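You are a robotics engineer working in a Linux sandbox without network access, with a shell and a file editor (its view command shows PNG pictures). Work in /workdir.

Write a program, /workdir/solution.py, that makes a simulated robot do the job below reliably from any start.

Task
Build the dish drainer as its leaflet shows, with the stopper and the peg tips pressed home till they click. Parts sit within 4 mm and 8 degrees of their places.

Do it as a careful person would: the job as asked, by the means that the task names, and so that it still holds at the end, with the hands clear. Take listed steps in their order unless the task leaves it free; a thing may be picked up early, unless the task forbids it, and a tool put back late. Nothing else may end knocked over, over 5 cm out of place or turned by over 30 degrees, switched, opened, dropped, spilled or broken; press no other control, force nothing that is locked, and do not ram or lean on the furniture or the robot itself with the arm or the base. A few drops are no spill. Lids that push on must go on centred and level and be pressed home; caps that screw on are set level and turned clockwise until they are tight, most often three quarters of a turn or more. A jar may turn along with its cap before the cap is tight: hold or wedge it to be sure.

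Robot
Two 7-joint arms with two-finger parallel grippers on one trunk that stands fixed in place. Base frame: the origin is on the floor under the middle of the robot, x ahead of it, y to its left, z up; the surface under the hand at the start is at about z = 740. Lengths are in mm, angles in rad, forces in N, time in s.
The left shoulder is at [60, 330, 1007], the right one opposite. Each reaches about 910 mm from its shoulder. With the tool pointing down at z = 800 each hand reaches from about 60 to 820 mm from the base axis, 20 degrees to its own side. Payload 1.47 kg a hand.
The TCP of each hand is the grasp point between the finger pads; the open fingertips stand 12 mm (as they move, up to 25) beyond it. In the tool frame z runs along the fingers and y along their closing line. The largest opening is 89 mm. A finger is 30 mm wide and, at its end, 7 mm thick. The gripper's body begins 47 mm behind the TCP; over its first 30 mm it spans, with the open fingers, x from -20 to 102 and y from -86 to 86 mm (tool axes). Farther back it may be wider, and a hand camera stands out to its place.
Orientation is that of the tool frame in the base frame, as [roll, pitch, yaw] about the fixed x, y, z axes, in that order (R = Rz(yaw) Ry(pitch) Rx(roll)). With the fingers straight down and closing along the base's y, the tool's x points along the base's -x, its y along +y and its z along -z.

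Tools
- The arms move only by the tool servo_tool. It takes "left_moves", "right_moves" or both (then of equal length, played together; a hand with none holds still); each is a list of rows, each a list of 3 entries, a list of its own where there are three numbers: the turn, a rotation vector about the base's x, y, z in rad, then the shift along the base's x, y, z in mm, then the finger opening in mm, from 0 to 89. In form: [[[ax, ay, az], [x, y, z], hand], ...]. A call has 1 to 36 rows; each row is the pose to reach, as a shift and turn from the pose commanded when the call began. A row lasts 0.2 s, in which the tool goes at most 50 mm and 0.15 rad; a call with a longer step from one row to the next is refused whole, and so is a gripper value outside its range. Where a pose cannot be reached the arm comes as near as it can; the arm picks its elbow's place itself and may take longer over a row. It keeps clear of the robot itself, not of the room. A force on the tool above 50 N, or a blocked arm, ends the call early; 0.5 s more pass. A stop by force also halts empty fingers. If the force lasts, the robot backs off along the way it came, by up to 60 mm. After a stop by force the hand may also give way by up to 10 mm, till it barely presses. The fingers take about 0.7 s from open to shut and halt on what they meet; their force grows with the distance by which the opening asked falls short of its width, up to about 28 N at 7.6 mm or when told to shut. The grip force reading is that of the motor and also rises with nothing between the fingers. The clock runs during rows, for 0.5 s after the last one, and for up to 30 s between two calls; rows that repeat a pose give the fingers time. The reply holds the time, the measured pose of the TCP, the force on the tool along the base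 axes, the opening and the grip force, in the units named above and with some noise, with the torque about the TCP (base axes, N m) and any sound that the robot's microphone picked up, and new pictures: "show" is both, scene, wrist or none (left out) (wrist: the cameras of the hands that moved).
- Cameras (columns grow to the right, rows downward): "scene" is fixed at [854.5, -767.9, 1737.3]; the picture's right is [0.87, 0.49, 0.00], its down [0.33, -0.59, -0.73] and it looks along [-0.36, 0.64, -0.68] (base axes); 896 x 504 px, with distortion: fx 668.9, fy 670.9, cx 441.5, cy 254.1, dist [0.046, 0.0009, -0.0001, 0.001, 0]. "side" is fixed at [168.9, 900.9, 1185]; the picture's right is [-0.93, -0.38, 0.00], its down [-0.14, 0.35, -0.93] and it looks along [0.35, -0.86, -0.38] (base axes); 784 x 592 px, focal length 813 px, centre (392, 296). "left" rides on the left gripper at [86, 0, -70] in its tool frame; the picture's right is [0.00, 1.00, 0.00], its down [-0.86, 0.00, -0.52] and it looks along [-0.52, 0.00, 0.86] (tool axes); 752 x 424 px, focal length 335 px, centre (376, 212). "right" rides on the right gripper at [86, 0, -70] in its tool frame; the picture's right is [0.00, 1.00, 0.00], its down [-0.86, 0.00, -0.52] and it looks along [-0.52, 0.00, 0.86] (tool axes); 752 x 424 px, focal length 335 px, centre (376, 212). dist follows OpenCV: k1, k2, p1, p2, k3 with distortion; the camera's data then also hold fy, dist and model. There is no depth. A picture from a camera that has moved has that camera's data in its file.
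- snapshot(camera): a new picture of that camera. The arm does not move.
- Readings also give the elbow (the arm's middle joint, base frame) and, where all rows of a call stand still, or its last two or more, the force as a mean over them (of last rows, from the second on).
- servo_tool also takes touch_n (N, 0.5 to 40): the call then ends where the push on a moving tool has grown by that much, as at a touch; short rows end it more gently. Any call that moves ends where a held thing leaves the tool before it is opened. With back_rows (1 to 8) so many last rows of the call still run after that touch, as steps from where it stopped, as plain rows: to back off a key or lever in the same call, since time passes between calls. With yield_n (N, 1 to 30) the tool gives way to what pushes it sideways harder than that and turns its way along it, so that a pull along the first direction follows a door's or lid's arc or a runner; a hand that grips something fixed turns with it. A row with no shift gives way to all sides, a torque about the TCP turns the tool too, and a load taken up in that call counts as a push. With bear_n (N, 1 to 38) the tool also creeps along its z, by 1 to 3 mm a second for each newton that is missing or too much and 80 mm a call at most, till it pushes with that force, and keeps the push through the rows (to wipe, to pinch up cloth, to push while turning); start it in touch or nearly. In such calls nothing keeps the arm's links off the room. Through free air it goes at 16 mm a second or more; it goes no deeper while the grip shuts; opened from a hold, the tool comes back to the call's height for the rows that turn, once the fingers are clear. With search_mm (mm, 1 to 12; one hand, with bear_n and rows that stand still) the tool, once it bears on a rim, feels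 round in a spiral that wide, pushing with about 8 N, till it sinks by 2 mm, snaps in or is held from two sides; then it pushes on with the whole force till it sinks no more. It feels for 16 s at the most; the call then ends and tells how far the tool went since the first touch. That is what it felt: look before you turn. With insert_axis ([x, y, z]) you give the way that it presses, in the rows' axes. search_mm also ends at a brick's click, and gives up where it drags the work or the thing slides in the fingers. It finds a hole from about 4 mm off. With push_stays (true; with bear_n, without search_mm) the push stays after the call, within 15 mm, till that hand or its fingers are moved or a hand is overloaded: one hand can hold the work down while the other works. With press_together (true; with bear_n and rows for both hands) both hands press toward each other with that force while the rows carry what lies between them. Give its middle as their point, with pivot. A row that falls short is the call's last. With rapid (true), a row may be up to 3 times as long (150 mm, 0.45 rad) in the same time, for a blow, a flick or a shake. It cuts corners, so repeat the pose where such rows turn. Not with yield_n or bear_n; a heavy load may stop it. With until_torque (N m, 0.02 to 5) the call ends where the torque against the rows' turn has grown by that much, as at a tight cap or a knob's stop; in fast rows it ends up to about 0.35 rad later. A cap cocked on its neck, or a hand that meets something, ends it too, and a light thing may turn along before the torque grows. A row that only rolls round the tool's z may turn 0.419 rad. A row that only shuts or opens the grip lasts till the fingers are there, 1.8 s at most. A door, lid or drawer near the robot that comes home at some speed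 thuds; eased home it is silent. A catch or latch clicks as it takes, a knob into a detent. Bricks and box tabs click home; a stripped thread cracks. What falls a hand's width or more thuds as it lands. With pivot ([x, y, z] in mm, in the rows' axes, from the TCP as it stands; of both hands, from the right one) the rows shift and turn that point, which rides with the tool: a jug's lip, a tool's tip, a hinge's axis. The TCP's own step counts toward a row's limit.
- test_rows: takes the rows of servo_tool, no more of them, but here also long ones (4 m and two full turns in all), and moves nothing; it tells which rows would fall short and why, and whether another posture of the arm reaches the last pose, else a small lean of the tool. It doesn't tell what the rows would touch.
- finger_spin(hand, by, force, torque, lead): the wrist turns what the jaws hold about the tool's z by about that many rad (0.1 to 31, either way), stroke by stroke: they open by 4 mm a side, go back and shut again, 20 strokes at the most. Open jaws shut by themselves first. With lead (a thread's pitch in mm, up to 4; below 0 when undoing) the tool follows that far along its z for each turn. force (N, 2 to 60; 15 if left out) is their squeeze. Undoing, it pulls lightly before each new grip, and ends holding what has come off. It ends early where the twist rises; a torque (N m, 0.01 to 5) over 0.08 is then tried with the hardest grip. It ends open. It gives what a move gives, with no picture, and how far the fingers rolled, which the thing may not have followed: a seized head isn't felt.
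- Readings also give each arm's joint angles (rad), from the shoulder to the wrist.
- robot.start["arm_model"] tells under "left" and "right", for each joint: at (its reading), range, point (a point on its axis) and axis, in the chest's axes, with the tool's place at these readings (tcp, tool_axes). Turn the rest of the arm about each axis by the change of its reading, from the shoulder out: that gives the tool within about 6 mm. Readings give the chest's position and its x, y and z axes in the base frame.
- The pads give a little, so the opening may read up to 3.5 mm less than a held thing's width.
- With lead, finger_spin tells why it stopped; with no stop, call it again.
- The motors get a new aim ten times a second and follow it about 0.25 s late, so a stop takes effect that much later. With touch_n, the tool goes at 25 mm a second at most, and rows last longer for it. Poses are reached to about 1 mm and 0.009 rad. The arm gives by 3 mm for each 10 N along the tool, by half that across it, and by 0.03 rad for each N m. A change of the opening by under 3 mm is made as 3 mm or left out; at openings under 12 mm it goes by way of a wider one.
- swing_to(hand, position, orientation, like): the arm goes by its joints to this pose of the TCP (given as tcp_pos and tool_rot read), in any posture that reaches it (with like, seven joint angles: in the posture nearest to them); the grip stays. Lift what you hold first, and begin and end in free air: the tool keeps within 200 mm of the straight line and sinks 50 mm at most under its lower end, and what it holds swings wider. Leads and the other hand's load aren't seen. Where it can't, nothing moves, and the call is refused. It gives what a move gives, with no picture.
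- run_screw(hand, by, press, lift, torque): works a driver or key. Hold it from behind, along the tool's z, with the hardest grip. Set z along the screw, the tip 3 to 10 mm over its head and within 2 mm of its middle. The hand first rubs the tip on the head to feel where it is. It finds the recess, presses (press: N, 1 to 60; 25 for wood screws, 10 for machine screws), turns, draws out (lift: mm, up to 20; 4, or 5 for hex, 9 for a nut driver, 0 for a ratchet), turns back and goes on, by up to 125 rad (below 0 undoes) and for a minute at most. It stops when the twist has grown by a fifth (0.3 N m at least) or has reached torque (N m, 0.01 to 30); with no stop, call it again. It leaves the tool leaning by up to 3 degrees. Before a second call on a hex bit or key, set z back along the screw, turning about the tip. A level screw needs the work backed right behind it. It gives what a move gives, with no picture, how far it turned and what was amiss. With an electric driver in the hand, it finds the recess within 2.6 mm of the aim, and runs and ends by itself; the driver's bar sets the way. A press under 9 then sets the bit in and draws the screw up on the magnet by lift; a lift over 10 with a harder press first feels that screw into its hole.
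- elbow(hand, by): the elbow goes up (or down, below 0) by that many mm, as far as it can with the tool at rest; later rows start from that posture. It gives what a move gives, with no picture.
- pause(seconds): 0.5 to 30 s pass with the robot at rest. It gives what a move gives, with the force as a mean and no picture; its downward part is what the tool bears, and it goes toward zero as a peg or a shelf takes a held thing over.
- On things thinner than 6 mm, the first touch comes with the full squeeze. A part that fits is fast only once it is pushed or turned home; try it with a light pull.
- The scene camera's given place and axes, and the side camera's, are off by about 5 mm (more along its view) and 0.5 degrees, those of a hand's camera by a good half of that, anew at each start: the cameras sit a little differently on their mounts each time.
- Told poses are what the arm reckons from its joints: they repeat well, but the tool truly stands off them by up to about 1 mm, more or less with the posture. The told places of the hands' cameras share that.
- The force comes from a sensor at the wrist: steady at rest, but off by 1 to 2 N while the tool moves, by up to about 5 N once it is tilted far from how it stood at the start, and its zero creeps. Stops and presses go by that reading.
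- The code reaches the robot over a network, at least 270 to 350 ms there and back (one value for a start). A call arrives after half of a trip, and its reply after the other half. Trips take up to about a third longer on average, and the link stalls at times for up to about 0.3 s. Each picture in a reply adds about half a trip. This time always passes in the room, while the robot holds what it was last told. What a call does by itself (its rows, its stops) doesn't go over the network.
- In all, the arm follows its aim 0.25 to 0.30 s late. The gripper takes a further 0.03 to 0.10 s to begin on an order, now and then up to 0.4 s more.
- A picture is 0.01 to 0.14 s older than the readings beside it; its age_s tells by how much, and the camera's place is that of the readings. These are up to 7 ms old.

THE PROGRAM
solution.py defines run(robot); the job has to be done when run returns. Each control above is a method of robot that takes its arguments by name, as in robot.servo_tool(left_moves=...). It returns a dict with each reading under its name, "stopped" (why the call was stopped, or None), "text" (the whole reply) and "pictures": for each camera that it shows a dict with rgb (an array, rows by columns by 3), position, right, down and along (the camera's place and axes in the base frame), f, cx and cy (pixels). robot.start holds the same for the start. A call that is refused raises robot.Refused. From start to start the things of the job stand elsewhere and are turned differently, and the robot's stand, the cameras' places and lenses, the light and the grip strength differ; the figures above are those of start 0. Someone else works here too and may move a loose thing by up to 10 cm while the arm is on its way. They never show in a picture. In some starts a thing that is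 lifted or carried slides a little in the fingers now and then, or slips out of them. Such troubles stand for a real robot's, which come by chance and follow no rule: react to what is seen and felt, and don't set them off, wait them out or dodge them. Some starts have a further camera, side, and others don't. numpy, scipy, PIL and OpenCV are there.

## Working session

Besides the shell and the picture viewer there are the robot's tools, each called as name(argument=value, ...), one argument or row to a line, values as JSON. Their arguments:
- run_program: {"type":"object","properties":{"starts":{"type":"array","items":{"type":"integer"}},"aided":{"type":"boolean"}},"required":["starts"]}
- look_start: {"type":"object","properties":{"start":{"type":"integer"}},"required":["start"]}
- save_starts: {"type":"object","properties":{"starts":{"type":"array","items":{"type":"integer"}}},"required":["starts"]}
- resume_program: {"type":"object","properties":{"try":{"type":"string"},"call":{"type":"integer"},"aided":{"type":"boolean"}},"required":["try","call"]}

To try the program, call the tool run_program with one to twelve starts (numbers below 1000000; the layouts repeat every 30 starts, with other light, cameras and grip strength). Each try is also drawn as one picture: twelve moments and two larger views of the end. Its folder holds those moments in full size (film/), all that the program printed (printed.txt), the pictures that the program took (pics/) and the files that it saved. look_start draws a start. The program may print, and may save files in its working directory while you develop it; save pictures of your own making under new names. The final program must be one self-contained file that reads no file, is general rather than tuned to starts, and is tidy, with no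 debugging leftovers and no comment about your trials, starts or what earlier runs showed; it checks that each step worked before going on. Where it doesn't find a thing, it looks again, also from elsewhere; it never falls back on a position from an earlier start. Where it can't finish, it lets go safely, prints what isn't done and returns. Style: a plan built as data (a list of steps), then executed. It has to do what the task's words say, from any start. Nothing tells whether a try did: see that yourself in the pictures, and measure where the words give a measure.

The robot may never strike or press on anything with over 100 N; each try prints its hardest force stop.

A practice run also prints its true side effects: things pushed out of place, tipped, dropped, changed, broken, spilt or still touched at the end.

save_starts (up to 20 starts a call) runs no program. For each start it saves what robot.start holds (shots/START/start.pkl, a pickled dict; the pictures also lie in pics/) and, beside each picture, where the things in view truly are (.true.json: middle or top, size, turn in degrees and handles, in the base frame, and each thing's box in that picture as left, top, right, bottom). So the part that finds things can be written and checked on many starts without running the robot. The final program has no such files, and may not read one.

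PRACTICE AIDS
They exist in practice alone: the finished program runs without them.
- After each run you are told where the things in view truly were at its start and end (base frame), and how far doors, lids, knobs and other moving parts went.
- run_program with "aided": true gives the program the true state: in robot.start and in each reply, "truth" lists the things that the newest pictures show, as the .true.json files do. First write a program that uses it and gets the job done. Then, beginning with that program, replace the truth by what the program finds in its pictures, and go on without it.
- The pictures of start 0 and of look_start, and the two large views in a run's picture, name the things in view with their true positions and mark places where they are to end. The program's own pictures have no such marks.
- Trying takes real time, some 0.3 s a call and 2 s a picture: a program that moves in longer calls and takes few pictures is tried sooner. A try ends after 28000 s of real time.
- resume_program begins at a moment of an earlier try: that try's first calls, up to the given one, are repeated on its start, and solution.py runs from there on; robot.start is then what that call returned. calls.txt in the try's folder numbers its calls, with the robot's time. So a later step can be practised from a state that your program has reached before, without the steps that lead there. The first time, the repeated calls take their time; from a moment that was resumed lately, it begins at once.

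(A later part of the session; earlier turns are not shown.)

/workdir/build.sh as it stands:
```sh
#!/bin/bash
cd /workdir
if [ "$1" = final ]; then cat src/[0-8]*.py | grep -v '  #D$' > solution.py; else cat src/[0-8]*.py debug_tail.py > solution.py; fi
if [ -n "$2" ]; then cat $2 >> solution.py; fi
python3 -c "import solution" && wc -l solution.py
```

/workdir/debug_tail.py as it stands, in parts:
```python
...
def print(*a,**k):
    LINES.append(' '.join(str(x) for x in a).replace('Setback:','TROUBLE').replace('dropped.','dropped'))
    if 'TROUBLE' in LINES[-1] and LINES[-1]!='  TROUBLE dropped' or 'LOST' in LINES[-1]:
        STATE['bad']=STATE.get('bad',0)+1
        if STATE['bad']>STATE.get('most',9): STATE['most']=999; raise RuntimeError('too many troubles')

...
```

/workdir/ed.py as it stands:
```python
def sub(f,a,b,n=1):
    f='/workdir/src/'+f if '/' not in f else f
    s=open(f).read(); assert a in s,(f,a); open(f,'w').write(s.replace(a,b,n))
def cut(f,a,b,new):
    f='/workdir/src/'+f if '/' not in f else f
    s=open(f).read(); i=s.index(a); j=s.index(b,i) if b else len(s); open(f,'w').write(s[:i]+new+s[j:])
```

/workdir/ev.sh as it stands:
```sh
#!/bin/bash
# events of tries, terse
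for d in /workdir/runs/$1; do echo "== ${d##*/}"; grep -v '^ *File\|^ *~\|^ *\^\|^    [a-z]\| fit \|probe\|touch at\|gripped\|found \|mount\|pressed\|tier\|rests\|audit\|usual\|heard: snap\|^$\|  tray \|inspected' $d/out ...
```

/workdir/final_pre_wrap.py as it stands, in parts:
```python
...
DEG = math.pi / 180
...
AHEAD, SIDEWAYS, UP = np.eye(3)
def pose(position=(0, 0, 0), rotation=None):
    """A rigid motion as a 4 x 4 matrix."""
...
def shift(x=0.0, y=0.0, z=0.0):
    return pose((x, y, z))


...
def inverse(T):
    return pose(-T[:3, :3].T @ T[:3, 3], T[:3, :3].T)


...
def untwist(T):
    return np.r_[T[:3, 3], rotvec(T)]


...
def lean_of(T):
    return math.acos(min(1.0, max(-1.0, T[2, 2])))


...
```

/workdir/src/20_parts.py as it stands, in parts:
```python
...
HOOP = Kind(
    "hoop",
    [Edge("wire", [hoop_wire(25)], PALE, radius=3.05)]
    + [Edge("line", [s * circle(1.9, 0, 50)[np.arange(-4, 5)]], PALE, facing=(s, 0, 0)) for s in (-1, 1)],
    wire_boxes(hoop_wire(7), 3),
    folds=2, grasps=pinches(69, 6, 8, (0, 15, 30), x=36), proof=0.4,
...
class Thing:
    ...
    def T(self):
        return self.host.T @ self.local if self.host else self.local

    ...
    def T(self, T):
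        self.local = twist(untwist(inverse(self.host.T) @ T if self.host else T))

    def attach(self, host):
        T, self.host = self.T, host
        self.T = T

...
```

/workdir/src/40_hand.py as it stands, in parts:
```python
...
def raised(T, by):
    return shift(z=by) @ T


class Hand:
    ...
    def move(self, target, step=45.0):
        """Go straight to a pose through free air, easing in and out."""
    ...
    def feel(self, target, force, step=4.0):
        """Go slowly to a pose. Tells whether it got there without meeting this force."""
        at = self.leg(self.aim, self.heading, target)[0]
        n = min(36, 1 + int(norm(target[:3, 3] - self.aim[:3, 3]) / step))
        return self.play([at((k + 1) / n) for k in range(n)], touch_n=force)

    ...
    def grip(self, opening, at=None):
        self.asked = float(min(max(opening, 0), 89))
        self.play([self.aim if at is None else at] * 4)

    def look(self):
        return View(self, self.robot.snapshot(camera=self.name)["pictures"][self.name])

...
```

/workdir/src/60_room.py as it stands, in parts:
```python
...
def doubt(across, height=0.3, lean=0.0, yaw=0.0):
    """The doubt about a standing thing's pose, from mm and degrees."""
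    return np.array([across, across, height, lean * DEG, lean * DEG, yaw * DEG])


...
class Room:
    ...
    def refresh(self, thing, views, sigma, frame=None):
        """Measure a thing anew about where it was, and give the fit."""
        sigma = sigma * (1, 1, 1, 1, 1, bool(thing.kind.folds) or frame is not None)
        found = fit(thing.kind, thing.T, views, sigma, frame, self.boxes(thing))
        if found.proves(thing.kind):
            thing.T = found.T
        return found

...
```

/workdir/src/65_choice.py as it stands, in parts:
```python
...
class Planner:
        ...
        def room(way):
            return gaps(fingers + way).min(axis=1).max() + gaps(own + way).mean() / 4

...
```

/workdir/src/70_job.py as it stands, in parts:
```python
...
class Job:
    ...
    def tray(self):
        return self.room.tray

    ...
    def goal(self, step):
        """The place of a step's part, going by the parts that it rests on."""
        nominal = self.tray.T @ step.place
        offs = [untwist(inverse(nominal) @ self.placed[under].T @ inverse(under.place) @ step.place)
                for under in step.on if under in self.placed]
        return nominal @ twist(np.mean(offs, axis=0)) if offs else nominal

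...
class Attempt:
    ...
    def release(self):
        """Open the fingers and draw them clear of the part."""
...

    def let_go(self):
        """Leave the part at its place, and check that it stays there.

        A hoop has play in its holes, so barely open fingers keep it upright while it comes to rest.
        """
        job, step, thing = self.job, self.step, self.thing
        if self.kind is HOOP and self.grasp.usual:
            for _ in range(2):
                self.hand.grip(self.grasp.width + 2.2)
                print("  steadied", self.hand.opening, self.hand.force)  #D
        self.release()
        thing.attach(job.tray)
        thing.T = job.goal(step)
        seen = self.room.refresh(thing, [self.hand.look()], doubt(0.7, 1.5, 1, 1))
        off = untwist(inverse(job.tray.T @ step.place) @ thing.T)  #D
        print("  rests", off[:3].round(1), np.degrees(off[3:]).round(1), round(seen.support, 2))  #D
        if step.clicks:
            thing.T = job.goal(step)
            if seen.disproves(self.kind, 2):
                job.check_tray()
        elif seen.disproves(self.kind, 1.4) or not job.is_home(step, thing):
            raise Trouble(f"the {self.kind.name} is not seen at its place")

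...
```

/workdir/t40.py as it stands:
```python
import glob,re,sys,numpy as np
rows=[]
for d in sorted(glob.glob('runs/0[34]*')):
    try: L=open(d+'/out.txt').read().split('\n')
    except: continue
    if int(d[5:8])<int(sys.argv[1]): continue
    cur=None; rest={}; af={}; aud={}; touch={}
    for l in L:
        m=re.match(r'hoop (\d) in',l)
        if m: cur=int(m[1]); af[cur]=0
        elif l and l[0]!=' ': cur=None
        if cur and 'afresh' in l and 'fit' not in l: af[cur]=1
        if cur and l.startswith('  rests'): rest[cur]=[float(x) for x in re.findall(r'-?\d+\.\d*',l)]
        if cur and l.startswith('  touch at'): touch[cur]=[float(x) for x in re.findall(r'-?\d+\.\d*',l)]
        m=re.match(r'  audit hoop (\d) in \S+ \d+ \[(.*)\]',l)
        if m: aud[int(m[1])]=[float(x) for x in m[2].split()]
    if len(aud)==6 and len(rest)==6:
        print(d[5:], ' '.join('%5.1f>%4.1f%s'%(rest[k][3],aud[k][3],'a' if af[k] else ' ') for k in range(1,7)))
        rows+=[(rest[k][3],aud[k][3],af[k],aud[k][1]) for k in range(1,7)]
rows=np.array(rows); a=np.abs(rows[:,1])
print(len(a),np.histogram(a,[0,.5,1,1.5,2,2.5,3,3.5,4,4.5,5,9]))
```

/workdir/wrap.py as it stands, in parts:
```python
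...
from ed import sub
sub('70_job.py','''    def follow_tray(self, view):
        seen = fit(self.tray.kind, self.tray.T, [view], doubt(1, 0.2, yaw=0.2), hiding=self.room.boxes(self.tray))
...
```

```bash
cd /workdir; ./ev.sh '047*' 110 2500; python3 t40.py 47; grep -h steadied runs/047_start70/out.txt runs/047_start66/out.txt | tr '\n' '|'; grep -n -A40 '^hoop 3' runs/047_start70/out.txt | cut -c1-150 | head -50
```

```text
== 047_start66
stopper|ra1|ra2|ho1| af| steadied 8.1 [-0.7 -0.7 0.2]| steadied 8.1 [-0.5 -0.8 0.1]|ho2| steadied 8.1 [-0.8 -0.6 -0.2]| steadied 8.1 [-0.8 -0.5 -0.1]|ho3| steadied 8.1 [-0.6 -0.9 0.1]| steadied 8.1 [-0.7 -0.8 0. ]|ho4| af| steadied 8.1 [-0.5 -1. 0.2]| steadied 8.1 [-0.6 -1. 0.1]|ho5| steadied 8.1 [-0.3 -0.9 -0.1]| steadied 8.1 [-0.4 -0.9 -0.2]|ho6| steadied 8.1 [-0.7 -0.9 0.1]| steadied 8.1 [-0.5 -0.9 0.1]|cutlery holder|di1| af|di2| af|pe1|pe2|pe3|ti1|ti2|ti3|The dish drainer is built.|cpu 126.9 calls 616|

== 047_start67
stopper| af|ra1|ra2|ho1| steadied 8.1 [-0.3 -0.1 0.2]| steadied 8.1 [-0.2 -0.2 0.1]|ho2| steadied 8.1 [-0.1 -0.2 0.1]| steadied 8.1 [-0.1 -0.1 0.1]|ho3| steadied 8.1 [-0.3 -0.1 0.3]| steadied 8.1 [-0.2 0. 0.4]|ho4| steadied 8.1 [-0.1 -0.5 0.3]| steadied 8.1 [-0.1 -0.4 0.3]|ho5| steadied 8.1 [-0.4 -0.1 0.1]| steadied 8.1 [-0.4 -0.2 0. ]|ho6| steadied 8.1 [-0.3 -0.4 0.4]| steadied 8.1 [-0.3 -0.5 0.4]|cutlery holder| af|di1|di2|pe1|pe2|pe3|ti1|ti2|ti3|The dish drainer is built.|cpu 110.6 calls 588|

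== 047_start68
stopper|ra1|ra2|ho1| steadied 8.1 [-0.3 -0.4 -0.1]| steadied 8.1 [-0.4 -0.3 -0.1]|ho2| steadied 8.1 [-0.3 0.2 0.1]| steadied 8.1 [-0.2 0.2 -0.1]|ho3| steadied 8.1 [-0.3 0.2 -0.2]| steadied 8.1 [-0.2 0.1 -0.2]|ho4| steadied 8.1 [-0.2 0. -0.3]| steadied 8.1 [-0.1 0.1 -0.2]|ho5| steadied 8.1 [-0.2 0.1 -0.3]| steadied 8.1 [-0.1 -0.1 -0.5]|ho6| af| steadied 8.1 [-0.6 0.3 -0.2]| steadied 8.1 [-0.7 0.1 -0.2]|cutlery holder|di1|di2|pe1|pe2|pe3|ti1|ti2|ti3|The dish drainer is built.|cpu 96.8 calls 553|

== 047_start69
stopper| af|ra1| af|ra2|ho1| steadied 8.2 [ 0.6 -0.2 -0.3]| steadied 8.2 [ 0.7 -0.2 -0.2]|ho2| steadied 8.2 [ 0.5 -0.2 -0.4]| steadied 8.2 [ 0.6 -0.1 -0.3]|ho3| steadied 8.2 [ 0.7 0. -0.4]| steadied 8.2 [ 0.6 0. -0.4]|ho4| steadied 8.2 [ 0.6 -0.4 -0.5]| steadied 8.2 [ 0.5 -0.3 -0.5]|ho5| steadied 8.2 [ 0.5 -0.2 -0.4]| steadied 8.2 [ 0.4 -0.1 -0.4]|ho6| steadied 8.2 [ 0.8 -0.1 -0.5]| steadied 8.2 [ 0.7 -0.1 -0.4]|cutlery holder| af|di1| af|di2|pe1|pe2|pe3|ti1|ti2|ti3|The dish drainer is built.|cpu 140.8 calls 614|

== 047_start70
stopper|ra1|ra2|ho1| steadied 8.1 [-0.4 0.8 -0.2]| steadied 8.1 [-0.6 1.2 -0.3]|ho2| steadied 8.1 [-0.5 0.5 0.3]| steadied 8.1 [-0.5 0.5 0.1]|ho3| steadied 8.1 [-0.4 0.7 0. ]| steadied 8.1 [-0.2 0.9 0. ]|ho4| steadied 8.1 [-0.5 0.6 0.4]| steadied 8.1 [-0.5 0.7 0.3]|ho5| steadied 8.1 [-0.4 0.8 0.1]| steadied 8.1 [-0.4 0.8 -0.2]|ho6| steadied 8.1 [-0.4 0.8 0.5]| steadied 8.1 [-0.7 0.9 0.3]|cutlery holder|di1|di2|pe1|pe2|pe3|ti1|ti2|ti3|The dish drainer is built.|cpu 83.6 calls 536|

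== 047_start71
stopper|ra1|ra2|ho1| steadied 8.1 [-0.1 0.1 -0.6]| steadied 8.1 [-0.1 0.2 -0.6]|ho2| steadied 8.1 [-0.2 0.1 -0.9]| steadied 8.1 [ 0. 0.1 -0.9]|ho3| steadied 8.1 [ 0. 0.1 -1.1]| steadied 8.1 [ 0. 0.1 -1.1]|ho4| steadied 8.1 [-0.2 -0.5 -0.8]| steadied 8.1 [-0.2 -0.4 -0.9]|ho5| steadied 8.1 [ 0.4 -0.4 -0.8]| steadied 8.1 [ 0.4 -0.4 -0.7]|ho6| steadied 8.1 [-0.2 -0.5 -0.9]| steadied 8.1 [-0.1 -0.5 -1. ]|cutlery holder|di1| #338 TEST left hand  the arm would meet the other arm| af|di2|pe1|pe2|pe3|ti1|ti2|ti3|The dish drainer is built.|cpu 87.3 calls 564|

047_start66   0.7> 0.7a   0.5> 0.4    0.7> 0.6   -2.1>-2.2a   0.6> 0.4   -0.4>-0.2 
047_start67   0.3> 0.1    0.3> 0.3    0.3> 0.2    0.3> 0.1    0.5> 0.1    0.4> 0.1 
047_start68   0.5> 0.5    0.5> 0.4    0.5> 0.3    0.2> 0.1    0.4> 0.2    0.4> 0.1a
047_start69   0.1> 0.4    0.2> 0.5    0.2> 0.4    0.0> 0.3    0.3> 0.3    0.1> 0.0 
047_start70  -0.1>-0.1   -0.2>-0.1    3.0> 4.6    1.6> 1.9   -0.2>-0.0   -0.4>-0.2 
047_start71  -0.2> 0.7   -0.1> 0.4   -0.2> 0.1   -0.2> 0.1   -0.3> 0.1    2.3> 2.7 
36 (array([27,  5,  0,  1,  1,  1,  0,  0,  0,  1,  0]), array([0. , 0.5, 1. , 1.5, 2. , 2.5, 3. , 3.5, 4. , 4.5, 5. , 9. ]))
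  steadied 8.1 [-0.4  0.8 -0.2]|  steadied 8.1 [-0.6  1.2 -0.3]|  steadied 8.1 [-0.5  0.5  0.3]|  steadied 8.1 [-0.5  0.5  0.1]|  steadied 8.1 [-0.4  0.7  0. ]|  steadied 8.1 [-0.2  0.9  0. ]|  steadied 8.1 [-0.5  0.6  0.4]|  steadied 8.1 [-0.5  0.7  0.3]|  steadied 8.1 [-0.4  0.8  0.1]|  steadied 8.1 [-0.4  0.8 -0.2]|  steadied 8.1 [-0.4  0.8  0.5]|  steadied 8.1 [-0.7  0.9  0.3]|  steadied 8.1 [-0.7 -0.7  0.2]|  steadied 8.1 [-0.5 -0.8  0.1]|  steadied 8.1 [-0.8 -0.6 -0.2]|  steadied 8.1 [-0.8 -0.5 -0.1]|  steadied 8.1 [-0.6 -0.9  0.1]|  steadied 8.1 [-0.7 -0.8  0. ]|  steadied 8.1 [-0.5 -1.   0.2]|  steadied 8.1 [-0.6 -1.   0.1]|  steadied 8.1 [-0.3 -0.9 -0.1]|  steadied 8.1 [-0.4 -0.9 -0.2]|  steadied 8.1 [-0.7 -0.9  0.1]|  steadied 8.1 [-0.5 -0.9  0.1]|108:hoop 3 in the rails
109-  pick left usual [ 36.    0.   93.7   0.  180. ] 2.4 -83 
110-    #202 fit hoop rack [ 588.7  332.9  740.2 -172.8    0. ] d=[ 0.1 -0.1 -0.2] [ 0.  0. -0.] sup 0.74 e 0.72 n 565 confirm<approach
111-    #202 fit hoop      [571.4 330.8 744.3 -83.    1.9] d=[-0.   0.5  0. ] [-1.9 -0.  -0.2] sup 0.81 e 0.50 n 154 confirm<approach
112-    #205 fit hoop rack [ 588.2  332.9  739.8 -172.8    0. ] d=[ 0.5 -0.1 -0.4] [-0.   0.   0.1] sup 0.76 e 0.74 n 597 confirm<pick
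113-    #205 fit hoop      [570.6 330.8 743.9 -82.8   2. ] d=[-0.  -0.2  0. ] [-0.2  0.   0.1] sup 0.79 e 0.79 n 225 confirm<pick
114-  gripped 5.9 [1.1 1.4 2.3]
115-    #212 fit tray      [551.7  65.  740.4 -89.9   0. ] d=[-0.5  0.2 -0.2] [ 0.   0.  -0.1] sup 0.81 e 0.73 n 433 fit_tray<follow_tray<measure
116-    #212 fit rail      [602.  132.7 745.1 -90.    0.2] d=[ 0.1 -0.3 -0.1] [0.1 0.1 0.2] sup 0.89 e 0.87 n 298 measure<line_up
117-    #212 fit rail      [501.9 132.7 745.  -90.    0.2] d=[ 0.1  0.  -0. ] [-0. -0.  0.] sup 0.93 e 0.92 n 158 measure<line_up
118-    #212 fit hoop      [551.6 146.5 790.1  -0.2   0.3] d=[ 0.2 -0.1 -0.1] [-0.1 -0.1  0. ] sup 0.68 e 0.94 n 108 <genexpr><fit_held<measure
119-    #212 fit hoop      [551.6 146.5 790.1  -0.2   0.3] d=[ 0.2 -0.1 -0. ] [-0. -0.  0.] sup 0.69 e 0.93 n 108 <genexpr><fit_held<measure
120-    #214 fit tray      [551.7  64.5 740.5 -89.9   0. ] d=[0.5 0.  0.1] [ 0. -0. -0.] sup 0.80 e 0.71 n 405 fit_tray<follow_tray<measure
121-    #214 fit rail      [602.  132.2 745.2 -90.    0.2] d=[-0.1 -0.1 -0.1] [-0.  -0.1  0. ] sup 0.92 e 0.90 n 301 measure<line_up
122-    #214 fit rail      [501.9 132.2 745.2 -90.    0.3] d=[-0.1 -0.1  0.1] [-0.  0. -0.] sup 0.93 e 0.93 n 171 measure<line_up
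123-    #214 fit hoop      [551.9 147.5 768.1  -0.2   0.2] d=[ 0.2 -0.1 -0.1] [-0.1 -0.1 -0. ] sup 0.67 e 0.95 n 108 <genexpr><fit_held<measure
124-    #214 fit hoop      [552.  147.5 768.1  -0.2   0.2] d=[ 0.2 -0.1 -0. ] [-0.  -0.1 -0. ] sup 0.67 e 0.95 n 108 <genexpr><fit_held<measure
125-  probe True -5.0 [-0.7  0.8  0.1] [0.6 0.3]
126-  touch at 0.2 [-0.7  1.   0.9] [0.1 0.5]
127-  steadied 8.1 [-0.4  0.7  0. ]
128-  steadied 8.1 [-0.2  0.9  0. ]
129-    #222 fit hoop      [551.9 147.3 745.1   0.    3. ] d=[-0.1  0.6  0. ] [ 3.  -0.2  0. ] sup 0.87 e 0.43 n 143 let_go<handle
130-  rests [ 0.3  0.8 -0.2] [ 3.   0.  -0.1] 0.87
131-hoop 4 in the rails
132-  pick left usual [ 36.    0.   93.7   0.  180. ] 8.0 -83 
133-    #226 fit hoop rack [ 588.4  333.2  739.9 -172.7    0. ] d=[-0.2 -0.3  0.1] [-0.   0.   0.1] sup 0.77 e 0.72 n 624 confirm<approach
134-    #226 fit hoop      [606.8 335.7 744.  -82.9   2.2] d=[-0.1  0.5  0. ] [-2.2 -0.1 -0.2] sup 0.81 e 0.70 n 154 confirm<approach
135-    #229 fit hoop rack [ 588.   332.9  740.  -172.7    0. ] d=[0.4 0.2 0. ] [-0.  0. -0.] sup 0.78 e 0.73 n 654 confirm<pick
136-    #229 fit hoop      [606.1 335.3 744.  -82.7   2.2] d=[-0.  -0.2  0. ] [-0.   0.   0.2] sup 0.76 e 0.81 n 225 confirm<pick
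137-  gripped 5.9 [0.5 0.9 0.6]
138-    #236 fit tray      [551.8  64.9 740.4 -89.9   0. ] d=[-0.4  0.1 -0.1] [ 0.  -0.   0.1] sup 0.79 e 0.71 n 492 fit_tray<follow_tray<measure
139-    #236 fit rail      [602.  132.4 744.9 -89.9   0.2] d=[ 0.3 -0.  -0.2] [ 0.  -0.1  0. ] sup 0.88 e 0.86 n 280 measure<line_up
140-    #236 fit rail      [502.  132.4 745.  -89.9   0.3] d=[ 0.1  0.1 -0.1] [-0. -0.  0.] sup 0.92 e 0.91 n 152 measure<line_up
141-    #236 fit hoop      [552.7 117.5 789.3  -0.1   0.2] d=[ 0.5 -0.1 -0.2] [-0.1 -0.2  0. ] sup 0.68 e 0.97 n 110 <genexpr><fit_held<measure
142-    #236 fit hoop      [552.7 117.5 789.4  -0.1   0.1] d=[ 0.5 -0.1 -0.1] [-0.  -0.2  0. ] sup 0.68 e 0.96 n 110 <genexpr><fit_held<measure
143-    #238 fit tray      [551.9  64.1 740.6 -89.8   0. ] d=[0.8 0.1 0.2] [-0.  -0.   0.1] sup 0.78 e 0.71 n 471 fit_tray<follow_tray<measure
144-    #238 fit rail      [602.2 131.9 745.2 -89.9   0.2] d=[-0.3  0.1  0.1] [-0.   0.1 -0. ] sup 0.91 e 0.89 n 284 measure<line_up
145-    #238 fit rail      [502.  131.8 745.2 -90.    0.3] d=[-0.2  0.   0. ] [-0.   0.  -0.1] sup 0.92 e 0.92 n 141 measure<line_up
146-    #238 fit hoop      [552.8 117.7 767.5  -0.1   0.2] d=[ 0.8 -0.1 -0.3] [-0.1 -0.3 -0. ] sup 0.66 e 0.96 n 110 <genexpr><fit_held<measure
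147-    #238 fit hoop      [550.4 117.7 768.6  -0.1   0.9] d=[-1.7 -0.1  0.8] [0.  0.7 0. ] sup 0.64 e 0.54 n 107 <genexpr><fit_held<measure
148-  probe False -4.4 [-0.4  0.7 -0.2] [-0.4 -0. ]
```

```bash
cd /workdir; cat > e.py <<'EOF'
from ed import *
cut('70_job.py','    def let_go(self):','        off = untwist(inverse(job.tray.T @ step.place)','''    def stand_back(self):
        """Let go of the part on the tray, and give its fit there."""
        self.release()
        self.thing.attach(self.job.tray)
        self.thing.T = self.job.goal(self.step)
        return self.room.refresh(self.thing, [self.hand.look()], doubt(0.7, 1.5, 1, 1))

    def straighten(self, at):
        """Stand up a hoop that leans in the play of its holes, between barely open fingers at this pose."""
        hand, leaning = self.hand, shift(*90 * (self.thing.T[:3, 2] - UP)) @ at
        print("  straighten", round(lean_of(self.thing.T) / DEG, 1))  #D
        hand.move(raised(leaning, 25))
        self.at_part = True
        if hand.feel(leaning, 3):
            hand.feel(at, 3, step=1)
            hand.grip(self.grasp.width + 1.5)

    def let_go(self):
        """Leave the part at its place, and check that it stays there."""
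        job, step, thing, at_top = self.job, self.step, self.thing, raised(self.hand.aim, 16)
        seen = self.stand_back()
        for _ in range(3):
            if self.kind is HOOP and self.grasp.usual and 1.4 * DEG < lean_of(thing.T) < 7 * DEG:
                self.straighten(at_top)
                seen = self.stand_back()
''')
EOF
python3 e.py; ./build.sh; sed -n '/def stand_back/,/def leave/p' src/70_job.py
```

```text
2365 solution.py
    def stand_back(self):
        """Let go of the part on the tray, and give its fit there."""
        self.release()
        self.thing.attach(self.job.tray)
        self.thing.T = self.job.goal(self.step)
        return self.room.refresh(self.thing, [self.hand.look()], doubt(0.7, 1.5, 1, 1))

    def straighten(self, at):
        """Stand up a hoop that leans in the play of its holes, between barely open fingers at this pose."""
        hand, leaning = self.hand, shift(*90 * (self.thing.T[:3, 2] - UP)) @ at
        print("  straighten", round(lean_of(self.thing.T) / DEG, 1))  #D
        hand.move(raised(leaning, 25))
        self.at_part = True
        if hand.feel(leaning, 3):
            hand.feel(at, 3, step=1)
            hand.grip(self.grasp.width + 1.5)

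    def let_go(self):
        """Leave the part at its place, and check that it stays there."""
        job, step, thing, at_top = self.job, self.step, self.thing, raised(self.hand.aim, 16)
        seen = self.stand_back()
        for _ in range(3):
            if self.kind is HOOP and self.grasp.usual and 1.4 * DEG < lean_of(thing.T) < 7 * DEG:
                self.straighten(at_top)
                seen = self.stand_back()
        off = untwist(inverse(job.tray.T @ step.place) @ thing.T)  #D
        print("  rests", off[:3].round(1), np.degrees(off[3:]).round(1), round(seen.support, 2))  #D
        if step.clicks:
            thing.T = job.goal(step)
            if seen.disproves(self.kind, 2):
                job.check_tray()
        elif seen.disproves(self.kind, 1.4) or not job.is_home(step, thing):
            raise Trouble(f"the {self.kind.name} is not seen at its place")

    def leave(self):
```

run_program(
  starts=[72,73,74,75,76,77],
)

```text
start 72: the program ran to its end; ended at 1134 s after 619 calls; force stops 0; side effects: none; picture: runs/048_start72/film.png
truly, at the start (base frame, mm): bamboo rail middle [440.0, 261.0, 750.0], turned 89.0 degrees; bamboo rail middle [431.0, -29.0, 750.0], turned -90.0 degrees; plate hoop middle [546.0, 378.0, 794.0], turned -3.0 degrees; plate hoop middle [582.0, 376.0, 794.0], turned -3.0 degrees; plate hoop middle [618.0, 374.0, 794.0], turned -3.0 degrees; plate hoop middle [654.0, 372.0, 794.0], turned -3.0 degrees; plate hoop middle [690.0, 371.0, 794.0], turned -3.0 degrees; plate hoop middle [726.0, 369.0, 794.0], turned -3.0 degrees; glass peg middle [551.0, -279.0, 801.0], turned 101.0 degrees; glass peg middle [507.0, -287.0, 801.0], turned 101.0 degrees; glass peg middle [463.0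, -296.0, 801.0], turned 101.0 degrees; cream cutlery holder middle [648.0, -165.0, 790.0], turned -94.0 degrees; divider middle [594.0, -270.0, 800.0], turned -79.0 degrees; divider middle [639.0, -262.0, 800.0], turned -79.0 degrees; peg tip middle [380.0, -5.0, 750.0], turned -144.0 degrees; peg tip middle [393.0, -313.0, 750.0], turned -97.0 degrees
truly, at the end (base frame, mm): bamboo rail middle [552.0, 133.0, 755.0], turned 90.0 degrees; bamboo rail middle [652.0, 133.0, 755.0], turned -90.0 degrees; plate hoop middle [602.0, 206.0, 795.0], turned -90.0 degrees; plate hoop middle [601.0, 177.0, 795.0], turned -90.0 degrees; plate hoop middle [602.0, 147.0, 795.0], turned -90.0 degrees; plate hoop middle [602.0, 119.0, 795.0], turned -90.0 degrees; plate hoop middle [602.0, 86.0, 795.0], turned -90.0 degrees; plate hoop middle [601.0, 61.0, 795.0], turned -90.0 degrees; glass peg middle [530.0, -10.0, 802.0], turned 127.0 degrees; glass peg middle [601.0, -10.0, 802.0], turned 155.0 degrees; glass peg middle [674.0, -10.0, 802.0], turned 163.0 degrees; cream cutlery holder middle [645.0, -76.0, 795.0], turned -90.0 degrees; divider middle [663.0, -76.0, 805.0], turned -90.0 degrees; divider middle [627.0, -76.0, 805.0], turned 90.0 degrees; peg tip middle [601.0, -10.0, 858.0], turned 176.0 degrees; peg tip middle [530.0, -10.0, 858.0], turned -89.0 degrees
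 cpu 106.7 calls 619 undone [] 0 troubles

start 73: the program ran to its end; ended at 1721 s after 802 calls; force stops 0; side effects: none; picture: runs/048_start73/film.png
truly, at the start (base frame, mm): bamboo rail middle [245.0, 290.0, 750.0], turned -96.0 degrees; bamboo rail middle [259.0, -9.0, 750.0], turned -114.0 degrees; plate hoop middle [391.0, 392.0, 794.0], turned 1.0 degrees; plate hoop middle [427.0, 393.0, 794.0], turned 1.0 degrees; plate hoop middle [463.0, 393.0, 794.0], turned 1.0 degrees; plate hoop middle [499.0, 394.0, 794.0], turned 1.0 degrees; plate hoop middle [535.0, 394.0, 794.0], turned 1.0 degrees; plate hoop middle [571.0, 395.0, 794.0], turned 1.0 degrees; glass peg middle [454.0, -250.0, 801.0], turned 88.0 degrees; glass peg middle [409.0, -248.0, 801.0], turned 88.0 degrees; glass peg middle [364.0, -246.0, 801.0], turned 88.0 degrees; cream cutlery holder middle [498.0, -129.0, 790.0], turned -89.0 degrees; divider middle [497.0, -251.0, 800.0], turned -92.0 degrees; divider middle [542.0, -253.0, 800.0], turned -92.0 degrees; peg tip middle [258.0, -219.0, 750.0], turned -150.0 degrees; peg tip middle [233.0, -174.0, 750.0], turned 172.0 degrees
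truly, at the end (base frame, mm): bamboo rail middle [502.0, 183.0, 755.0], turned -90.0 degrees; bamboo rail middle [402.0, 183.0, 755.0], turned -90.0 degrees; plate hoop middle [452.0, 255.0, 795.0], turned -90.0 degrees; plate hoop middle [453.0, 110.0, 795.0], turned -90.0 degrees; plate hoop middle [452.0, 226.0, 795.0], turned -90.0 degrees; plate hoop middle [452.0, 197.0, 795.0], turned 90.0 degrees; plate hoop middle [451.0, 168.0, 795.0], turned -90.0 degrees; plate hoop middle [452.0, 140.0, 795.0], turned -90.0 degrees; glass peg middle [380.0, 40.0, 802.0], turned 117.0 degrees; glass peg middle [452.0, 40.0, 802.0], turned 149.0 degrees; glass peg middle [524.0, 40.0, 802.0], turned 149.0 degrees; cream cutlery holder middle [495.0, -25.0, 795.0], turned -90.0 degrees; divider middle [512.0, -25.0, 805.0], turned -90.0 degrees; divider middle [477.0, -26.0, 805.0], turned -90.0 degrees; peg tip middle [452.0, 40.0, 858.0], turned -77.0 degrees; peg tip middle [524.0, 40.0, 858.0], turned -118.0 degrees
 cpu 204.8 calls 802 undone [] 3 troubles

start 74: the program ran to its end; ended at 1353 s after 681 calls; force stops 0; side effects: none; picture: runs/048_start74/film.png
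truly, at the start (base frame, mm): bamboo rail middle [258.0, 177.0, 750.0], turned -100.0 degrees; bamboo rail middle [261.0, -70.0, 750.0], turned -115.0 degrees; plate hoop middle [372.0, 276.0, 794.0], turned 5.0 degrees; plate hoop middle [408.0, 279.0, 794.0], turned 5.0 degrees; plate hoop middle [444.0, 282.0, 794.0], turned 5.0 degrees; plate hoop middle [480.0, 285.0, 794.0], turned 5.0 degrees; plate hoop middle [516.0, 288.0, 794.0], turned 5.0 degrees; plate hoop middle [552.0, 291.0, 794.0], turned 5.0 degrees; glass peg middle [406.0, -346.0, 801.0], turned 81.0 degrees; glass peg middle [361.0, -339.0, 801.0], turned 81.0 degrees; glass peg middle [317.0, -332.0, 801.0], turned 81.0 degrees; cream cutlery holder middle [474.0, -238.0, 790.0], turned -103.0 degrees; divider middle [449.0, -352.0, 800.0], turned -99.0 degrees; divider middle [494.0, -359.0, 800.0], turned -99.0 degrees; peg tip middle [241.0, -279.0, 750.0], turned -138.0 degrees; peg tip middle [624.0, -191.0, 750.0], turned 58.0 degrees
truly, at the end (base frame, mm): bamboo rail middle [502.0, 83.0, 755.0], turned -90.0 degrees; bamboo rail middle [402.0, 83.0, 755.0], turned -90.0 degrees; plate hoop middle [452.0, 155.0, 795.0], turned 90.0 degrees; plate hoop middle [451.0, 127.0, 795.0], turned 90.0 degrees; plate hoop middle [452.0, 98.0, 795.0], turned 90.0 degrees; plate hoop middle [452.0, 69.0, 795.0], turned 90.0 degrees; plate hoop middle [452.0, 40.0, 795.0], turned 90.0 degrees; plate hoop middle [452.0, 11.0, 795.0], turned 90.0 degrees; glass peg middle [380.0, -60.0, 802.0], turned 140.0 degrees; glass peg middle [452.0, -60.0, 802.0], turned 149.0 degrees; glass peg middle [524.0, -59.0, 802.0], turned 152.0 degrees; cream cutlery holder middle [495.0, -126.0, 795.0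], turned -90.0 degrees; divider middle [514.0, -125.0, 805.0], turned -90.0 degrees; divider middle [478.0, -127.0, 805.0], turned -90.0 degrees; peg tip middle [524.0, -59.0, 858.0], turned -61.0 degrees; peg tip middle [452.0, -60.0, 858.0], turned 41.0 degrees
 cpu 161.5 calls 681 undone [] 0 troubles

start 75: the program ran to its end; ended at 1307 s after 634 calls; force stops 0; side effects: none; picture: runs/048_start75/film.png
truly, at the start (base frame, mm): bamboo rail middle [358.0, 212.0, 750.0], turned 97.0 degrees; bamboo rail middle [396.0, -132.0, 750.0], turned -87.0 degrees; plate hoop middle [444.0, 230.0, 794.0], turned 4.0 degrees; plate hoop middle [480.0, 233.0, 794.0], turned 4.0 degrees; plate hoop middle [516.0, 236.0, 794.0], turned 4.0 degrees; plate hoop middle [552.0, 238.0, 794.0], turned 4.0 degrees; plate hoop middle [588.0, 241.0, 794.0], turned 4.0 degrees; plate hoop middle [623.0, 244.0, 794.0], turned 4.0 degrees; glass peg middle [552.0, -375.0, 801.0], turned 90.0 degrees; glass peg middle [507.0, -375.0, 801.0], turned 90.0 degrees; glass peg middle [462.0, -375.0, 801.0], turned 90.0 degrees; cream cutlery holder middle [756.0, -309.0, 790.0], turned 163.0 degrees; divider middle [596.0, -375.0, 800.0], turned -90.0 degrees; divider middle [641.0, -375.0, 800.0], turned -90.0 degrees; peg tip middle [402.0, -352.0, 750.0], turned -150.0 degrees; peg tip middle [426.0, -269.0, 750.0], turned 121.0 degrees
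truly, at the end (base frame, mm): bamboo rail middle [602.0, 32.0, 755.0], turned 90.0 degrees; bamboo rail middle [502.0, 32.0, 755.0], turned -90.0 degrees; plate hoop middle [552.0, 105.0, 795.0], turned 90.0 degrees; plate hoop middle [552.0, 76.0, 795.0], turned 90.0 degrees; plate hoop middle [552.0, 47.0, 795.0], turned 90.0 degrees; plate hoop middle [552.0, 18.0, 795.0], turned 90.0 degrees; plate hoop middle [552.0, -11.0, 795.0], turned 90.0 degrees; plate hoop middle [552.0, -40.0, 795.0], turned 90.0 degrees; glass peg middle [480.0, -109.0, 802.0], turned 121.0 degrees; glass peg middle [552.0, -110.0, 802.0], turned 149.0 degrees; glass peg middle [625.0, -110.0, 802.0], turned 149.0 degrees; cream cutlery holder middle [595.0, -176.0, 795.0], turned 90.0 degrees; divider middle [613.0, -176.0, 805.0], turned 90.0 degrees; divider middle [577.0, -177.0, 805.0], turned 90.0 degrees; peg tip middle [552.0, -110.0, 858.0], turned -150.0 degrees; peg tip middle [480.0, -109.0, 858.0], turned 108.0 degrees
 cpu 176.8 calls 634 undone [] 1 troubles

start 76: the program ran to its end; ended at 1309 s after 650 calls; force stops 0; side effects: none; picture: runs/048_start76/film.png
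truly, at the start (base frame, mm): bamboo rail middle [321.0, 315.0, 750.0], turned -114.0 degrees; bamboo rail middle [336.0, -15.0, 750.0], turned 89.0 degrees; plate hoop middle [448.0, 388.0, 794.0], turned 6.0 degrees; plate hoop middle [483.0, 392.0, 794.0], turned 6.0 degrees; plate hoop middle [519.0, 396.0, 794.0], turned 6.0 degrees; plate hoop middle [555.0, 400.0, 794.0], turned 6.0 degrees; plate hoop middle [591.0, 403.0, 794.0], turned 6.0 degrees; plate hoop middle [627.0, 407.0, 794.0], turned 6.0 degrees; glass peg middle [523.0, -239.0, 801.0], turned 105.0 degrees; glass peg middle [480.0, -250.0, 801.0], turned 105.0 degrees; glass peg middle [436.0, -262.0, 801.0], turned 105.0 degrees; cream cutlery holder middle [493.0, -121.0, 790.0], turned -81.0 degrees; divider middle [566.0, -228.0, 800.0], turned -75.0 degrees; divider middle [609.0, -217.0, 800.0], turned -75.0 degrees; peg tip middle [290.0, -132.0, 750.0], turned -166.0 degrees; peg tip middle [315.0, 143.0, 750.0], turned 68.0 degrees
truly, at the end (base frame, mm): bamboo rail middle [552.0, 182.0, 755.0], turned -90.0 degrees; bamboo rail middle [452.0, 182.0, 755.0], turned 90.0 degrees; plate hoop middle [502.0, 255.0, 795.0], turned -90.0 degrees; plate hoop middle [502.0, 225.0, 795.0], turned -89.0 degrees; plate hoop middle [502.0, 197.0, 795.0], turned -90.0 degrees; plate hoop middle [503.0, 167.0, 795.0], turned -90.0 degrees; plate hoop middle [503.0, 139.0, 795.0], turned -90.0 degrees; plate hoop middle [503.0, 110.0, 795.0], turned -90.0 degrees; glass peg middle [430.0, 40.0, 802.0], turned 130.0 degrees; glass peg middle [502.0, 40.0, 802.0], turned 131.0 degrees; glass peg middle [574.0, 40.0, 802.0], turned 148.0 degrees; cream cutlery holder middle [545.0, -26.0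, 795.0], turned -90.0 degrees; divider middle [563.0, -27.0, 805.0], turned 91.0 degrees; divider middle [527.0, -26.0, 805.0], turned 90.0 degrees; peg tip middle [574.0, 40.0, 858.0], turned -108.0 degrees; peg tip middle [502.0, 40.0, 858.0], turned 1.0 degrees
 cpu 147.3 calls 650 undone [] 0 troubles

start 77: the program ran to its end; ended at 1212 s after 604 calls; force stops 0; side effects: none; picture: runs/048_start77/film.png
truly, at the start (base frame, mm): bamboo rail middle [350.0, 217.0, 750.0], turned -76.0 degrees; bamboo rail middle [400.0, -33.0, 750.0], turned -81.0 degrees; plate hoop middle [429.0, 353.0, 794.0], turned -2.0 degrees; plate hoop middle [465.0, 352.0, 794.0], turned -2.0 degrees; plate hoop middle [501.0, 351.0, 794.0], turned -2.0 degrees; plate hoop middle [537.0, 350.0, 794.0], turned -2.0 degrees; plate hoop middle [573.0, 349.0, 794.0], turned -2.0 degrees; plate hoop middle [609.0, 348.0, 794.0], turned -2.0 degrees; glass peg middle [555.0, -303.0, 801.0], turned 93.0 degrees; glass peg middle [510.0, -306.0, 801.0], turned 93.0 degrees; glass peg middle [465.0, -308.0, 801.0], turned 93.0 degrees; cream cutlery holder middle [761.0, -225.0, 790.0], turned 3.0 degrees; divider middle [599.0, -301.0, 800.0], turned -87.0 degrees; divider middle [643.0, -299.0, 800.0], turned -87.0 degrees; peg tip middle [334.0, 35.0, 750.0], turned -6.0 degrees; peg tip middle [405.0, -188.0, 750.0], turned -163.0 degrees
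truly, at the end (base frame, mm): bamboo rail middle [602.0, 132.0, 755.0], turned -90.0 degrees; bamboo rail middle [502.0, 133.0, 755.0], turned -90.0 degrees; plate hoop middle [552.0, 205.0, 795.0], turned -90.0 degrees; plate hoop middle [552.0, 176.0, 795.0], turned -90.0 degrees; plate hoop middle [552.0, 147.0, 795.0], turned -90.0 degrees; plate hoop middle [552.0, 118.0, 795.0], turned -90.0 degrees; plate hoop middle [552.0, 90.0, 795.0], turned -90.0 degrees; plate hoop middle [552.0, 61.0, 795.0], turned -90.0 degrees; glass peg middle [480.0, -10.0, 802.0], turned 135.0 degrees; glass peg middle [552.0, -10.0, 802.0], turned 153.0 degrees; glass peg middle [624.0, -10.0, 802.0], turned 152.0 degrees; cream cutlery holder middle [594.0, -75.0, 795.0], turned -90.0 degrees; divider middle [612.0, -76.0, 805.0], turned -90.0 degrees; divider middle [576.0, -76.0, 805.0], turned -90.0 degrees; peg tip middle [552.0, -10.0, 858.0], turned -61.0 degrees; peg tip middle [480.0, -10.0, 858.0], turned -179.0 degrees
 cpu 152.3 calls 604 undone [] 0 troubles
```

```bash
cd /workdir; ./ev.sh '048*' 110 2500; python3 t40.py 48; sed -n '/^hoop 5/,/^cutlery/p' runs/048_start72/out.txt | grep -v 'fit tray\|fit rail\|fit_held\|confirm' | cut -c1-150 | head -30
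```

```text
== 048_start72
stopper| af|ra1|ra2|ho1|ho2|ho3|ho4| straighten 2.0| straighten 2.0|ho5| straighten 2.3| straighten 2.5| straighten 2.9|ho6| af| straighten 2.3|cutlery holder|di1|di2| af|pe1|pe2|pe3|ti1|ti2|ti3|The dish drainer is built.|cpu 106.7 calls 619|

== 048_start73
stopper|ra1|ra2| TROUBLE the rail is not where it was.| FOUND rail [248.6 42.7 750.2 68.1 0. ] None|ra2|ho1| af|ho2| #271  the held thing left the tool| TROUBLE the left hand was stopped| FOUND hoop [433.1 379.2 795. -39.1 93. ] None|ho2|ho3| af| straighten 2.3| straighten 2.7|ho4|ho5|ho6| pick left ODD [66.7 5.2 16. 60. 90. ] 6.6 60 pass| TROUBLE the hoop is not where it was.| FOUND hoop [433.4 366.4 759.9 -62.4 83.8] None|ho6| pick left ODD [ 53.9 25.2 18.6 81.1 105. ] 12.2 27 pass| odd [ 0.6 0. -0.4 2.9 1.9 0.5] 0.89 149|cutlery holder|di1|di2|pe1|pe2|pe3|ti1|ti2|ti3|The dish drainer is built.|cpu 204.8 calls 802|

== 048_start74
stopper|ra1|ra2|ho1| straighten 2.6|ho2|ho3|ho4|ho5|ho6|cutlery holder| af| af|di1| af|di2|pe1|pe2|pe3|ti1|ti2|ti3|The dish drainer is built.|cpu 161.5 calls 681|

== 048_start75
stopper|ra1|ra2|ho1|ho2| straighten 2.0|ho3|ho4|ho5| straighten 2.6|ho6|cutlery holder| TROUBLE the holder is not where it was.| FOUND holder [ 729.8 -359.8 790.3 72.5 0. ] None|cutlery holder| af|di1|di2|pe1|pe2|pe3|ti1|ti2|ti3|The dish drainer is built.|cpu 176.8 calls 634|

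== 048_start76
stopper| af|ra1|ra2|ho1| straighten 3.0|ho2| af|ho3| straighten 2.3| straighten 1.7| straighten 1.7|ho4| af|ho5| straighten 1.7|ho6| straighten 1.8|cutlery holder| af|di1| #436 TEST left hand  the arm would meet the other arm| af|di2|pe1|pe2|pe3|ti1|ti2|ti3|The dish drainer is built.|cpu 147.3 calls 650|

== 048_start77
stopper|ra1| af|ra2|ho1|ho2|ho3|ho4|ho5| af|ho6|cutlery holder| af|di1|di2| af|pe1|pe2|pe3|ti1|ti2|ti3|The dish drainer is built.|cpu 152.3 calls 604|

048_start72  -0.4> 0.0   -0.5>-0.1   -0.3> 0.3   -0.4> 0.0    3.6> 4.3   -0.5>-0.1a
048_start73  -0.2>-0.2a   0.3>-0.0   -0.2>-0.0a  -0.2>-0.1   -0.2>-0.1   -0.4> 0.1 
048_start74   0.2> 0.4   -0.3> 0.1   -0.2> 0.2   -0.3> 0.1   -0.2> 0.1    0.4> 0.3 
048_start75  -0.2>-0.6   -0.2>-0.3    0.1>-0.2   -0.1>-0.2   -0.2>-0.2    0.1>-0.1 
048_start76   0.2> 0.4    0.4> 0.3a   2.4> 0.3    0.4> 0.3a   0.3> 0.0    0.3> 0.2 
048_start77   0.6> 0.5    0.5> 0.3   -0.3> 0.1    0.5> 0.2    0.5> 0.2a   0.6> 0.2 
36 (array([33,  2,  0,  0,  0,  0,  0,  0,  1,  0,  0]), array([0. , 0.5, 1. , 1.5, 2. , 2.5, 3. , 3.5, 4. , 4.5, 5. , 9. ]))
hoop 5 in the rails
  pick left usual [ 36.    0.   93.7   0.  180. ] 2.3 87 
  gripped 6.1 [ 1.1 -0.3 -0.5]
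  probe True -5.2 [-0.2 -1.  -0.6] [-0.6 -0.1]
  touch at 0.7 [-0.2 -0.3  0.6] [ 0.4 -0.3]
    #284 fit hoop      [601.7  89.5 745.4  -0.4   2.3] d=[-0.1  0.3  0.4] [ 2.2 -0.3 -0.5] sup 0.93 e 0.66 n 170 stand_back<let_go
  straighten 2.3
    #291 fit hoop      [601.7  89.5 745.3  -0.3   2.5] d=[-0.1  0.3  0.3] [ 2.3 -0.2 -0.4] sup 0.90 e 0.80 n 154 stand_back<let_go
  straighten 2.5
    #298 fit hoop      [601.7  89.3 745.3  -0.2   2.9] d=[-0.1  0.1  0.3] [ 2.8 -0.2 -0.3] sup 0.92 e 0.52 n 155 stand_back<let_go
  straighten 2.9
    #305 fit hoop      [601.6  89.3 745.5  -0.    3.6] d=[-0.2  0.1  0.6] [ 3.5 -0.2 -0.1] sup 0.90 e 0.77 n 154 stand_back<let_go
  rests [0.  0.6 0.2] [ 3.6  0.4 -0.2] 0.9
hoop 6 in the rails
  pick left usual [ 36.    0.   93.7   0.  180. ] 13.4 87 
  gripped 6.1 [ 0.7 -0.4 -0.2]
  probe False 1.0 [ 0.3 -0.3  0. ] [0.2 0.4]
    #337 fit hoop      [629.5  60.4 805.9   0.3  15.8] d=[-3.2 -0.4  1.5] [-0.1  1.7  0.4] sup 0.43 e 0.53 n 299 measure_afresh<put<handle
    #337 fit hoop      [628.8  60.8 807.2   0.3  14.7] d=[1.3 0.  1. ] [ 0.  -0.2  0.4] sup 0.39 e 0.61 n 299 measure_afresh<put<handle
    #337 fit hoop      [610.3  61.6 808.9  -0.7   6.4] d=[-11.6   0.7   4.6] [ 0.   5.1 -0.6] sup 0.62 e 0.74 n 274 measure_afresh<put<handle
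    #337 fit hoop      [605.   60.7 809.    0.2   1.7] d=[-12.1  -0.1   3.2] [0.  6.8 0.3] sup 0.75 e 0.79 n 268 measure_afresh<put<handle
    #337 fit hoop      [604.7  60.8 809.    0.2   1.2] d=[-7.6 -0.1  0.8] [0.1 4.3 0.3] sup 0.75 e 0.80 n 264 measure_afresh<put<handle
    #337 fit hoop      [604.3  60.8 809.    0.2   0.7] d=[-3.  -0.1 -1.4] [0.  1.8 0.3] sup 0.76 e 0.80 n 264 measure_afresh<put<handle
    #337 fit hoop      [604.   60.7 809.    0.3   0.4] d=[ 1.7 -0.2 -3.2] [ 0.  -0.8  0.4] sup 0.76 e 0.79 n 265 measure_afresh<put<handle
    #337 fit hoop      [603.7  60.7 809.    0.2   0.3] d=[ 6.4 -0.2 -4.9] [-0.  -3.3  0.4] sup 0.76 e 0.77 n 265 measure_afresh<put<handle
    #337 fit hoop      [592.4  60.5 816.3   0.3   6.3] d=[-0.3 -0.4 -0.4] [ 0.  -0.3  0.4] sup 0.56 e 0.45 n 243 measure_afresh<put<handle
    #337 fit hoop      [583.   60.1 819.8   0.1  11.6] d=[-5.2 -0.8 -0.3] [-0.1  2.1  0.2] sup 0.47 e 0.40 n 215 measure_afresh<put<handle
    #337 fit hoop      [580.5  59.9 825.5   0.2  14.2] d=[-3.9 -1.   2.8] [-0.2  1.7  0.3] sup 0.49 e 0.26 n 225 measure_afresh<put<handle
    #337 fit hoop      [580.3  59.9 827.5   0.2  15.5] d=[ 0.1 -1.   2.6] [-0.2 -0.   0.3] sup 0.50 e 0.35 n 222 measure_afresh<put<handle
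    #337 fit hoop      [574.3  59.9 829.    0.1  19. ] d=[-1.2 -1.   0.4] [-0.2  0.5  0.2] sup 0.49 e 0.41 n 207 measure_afresh<put<handle
```

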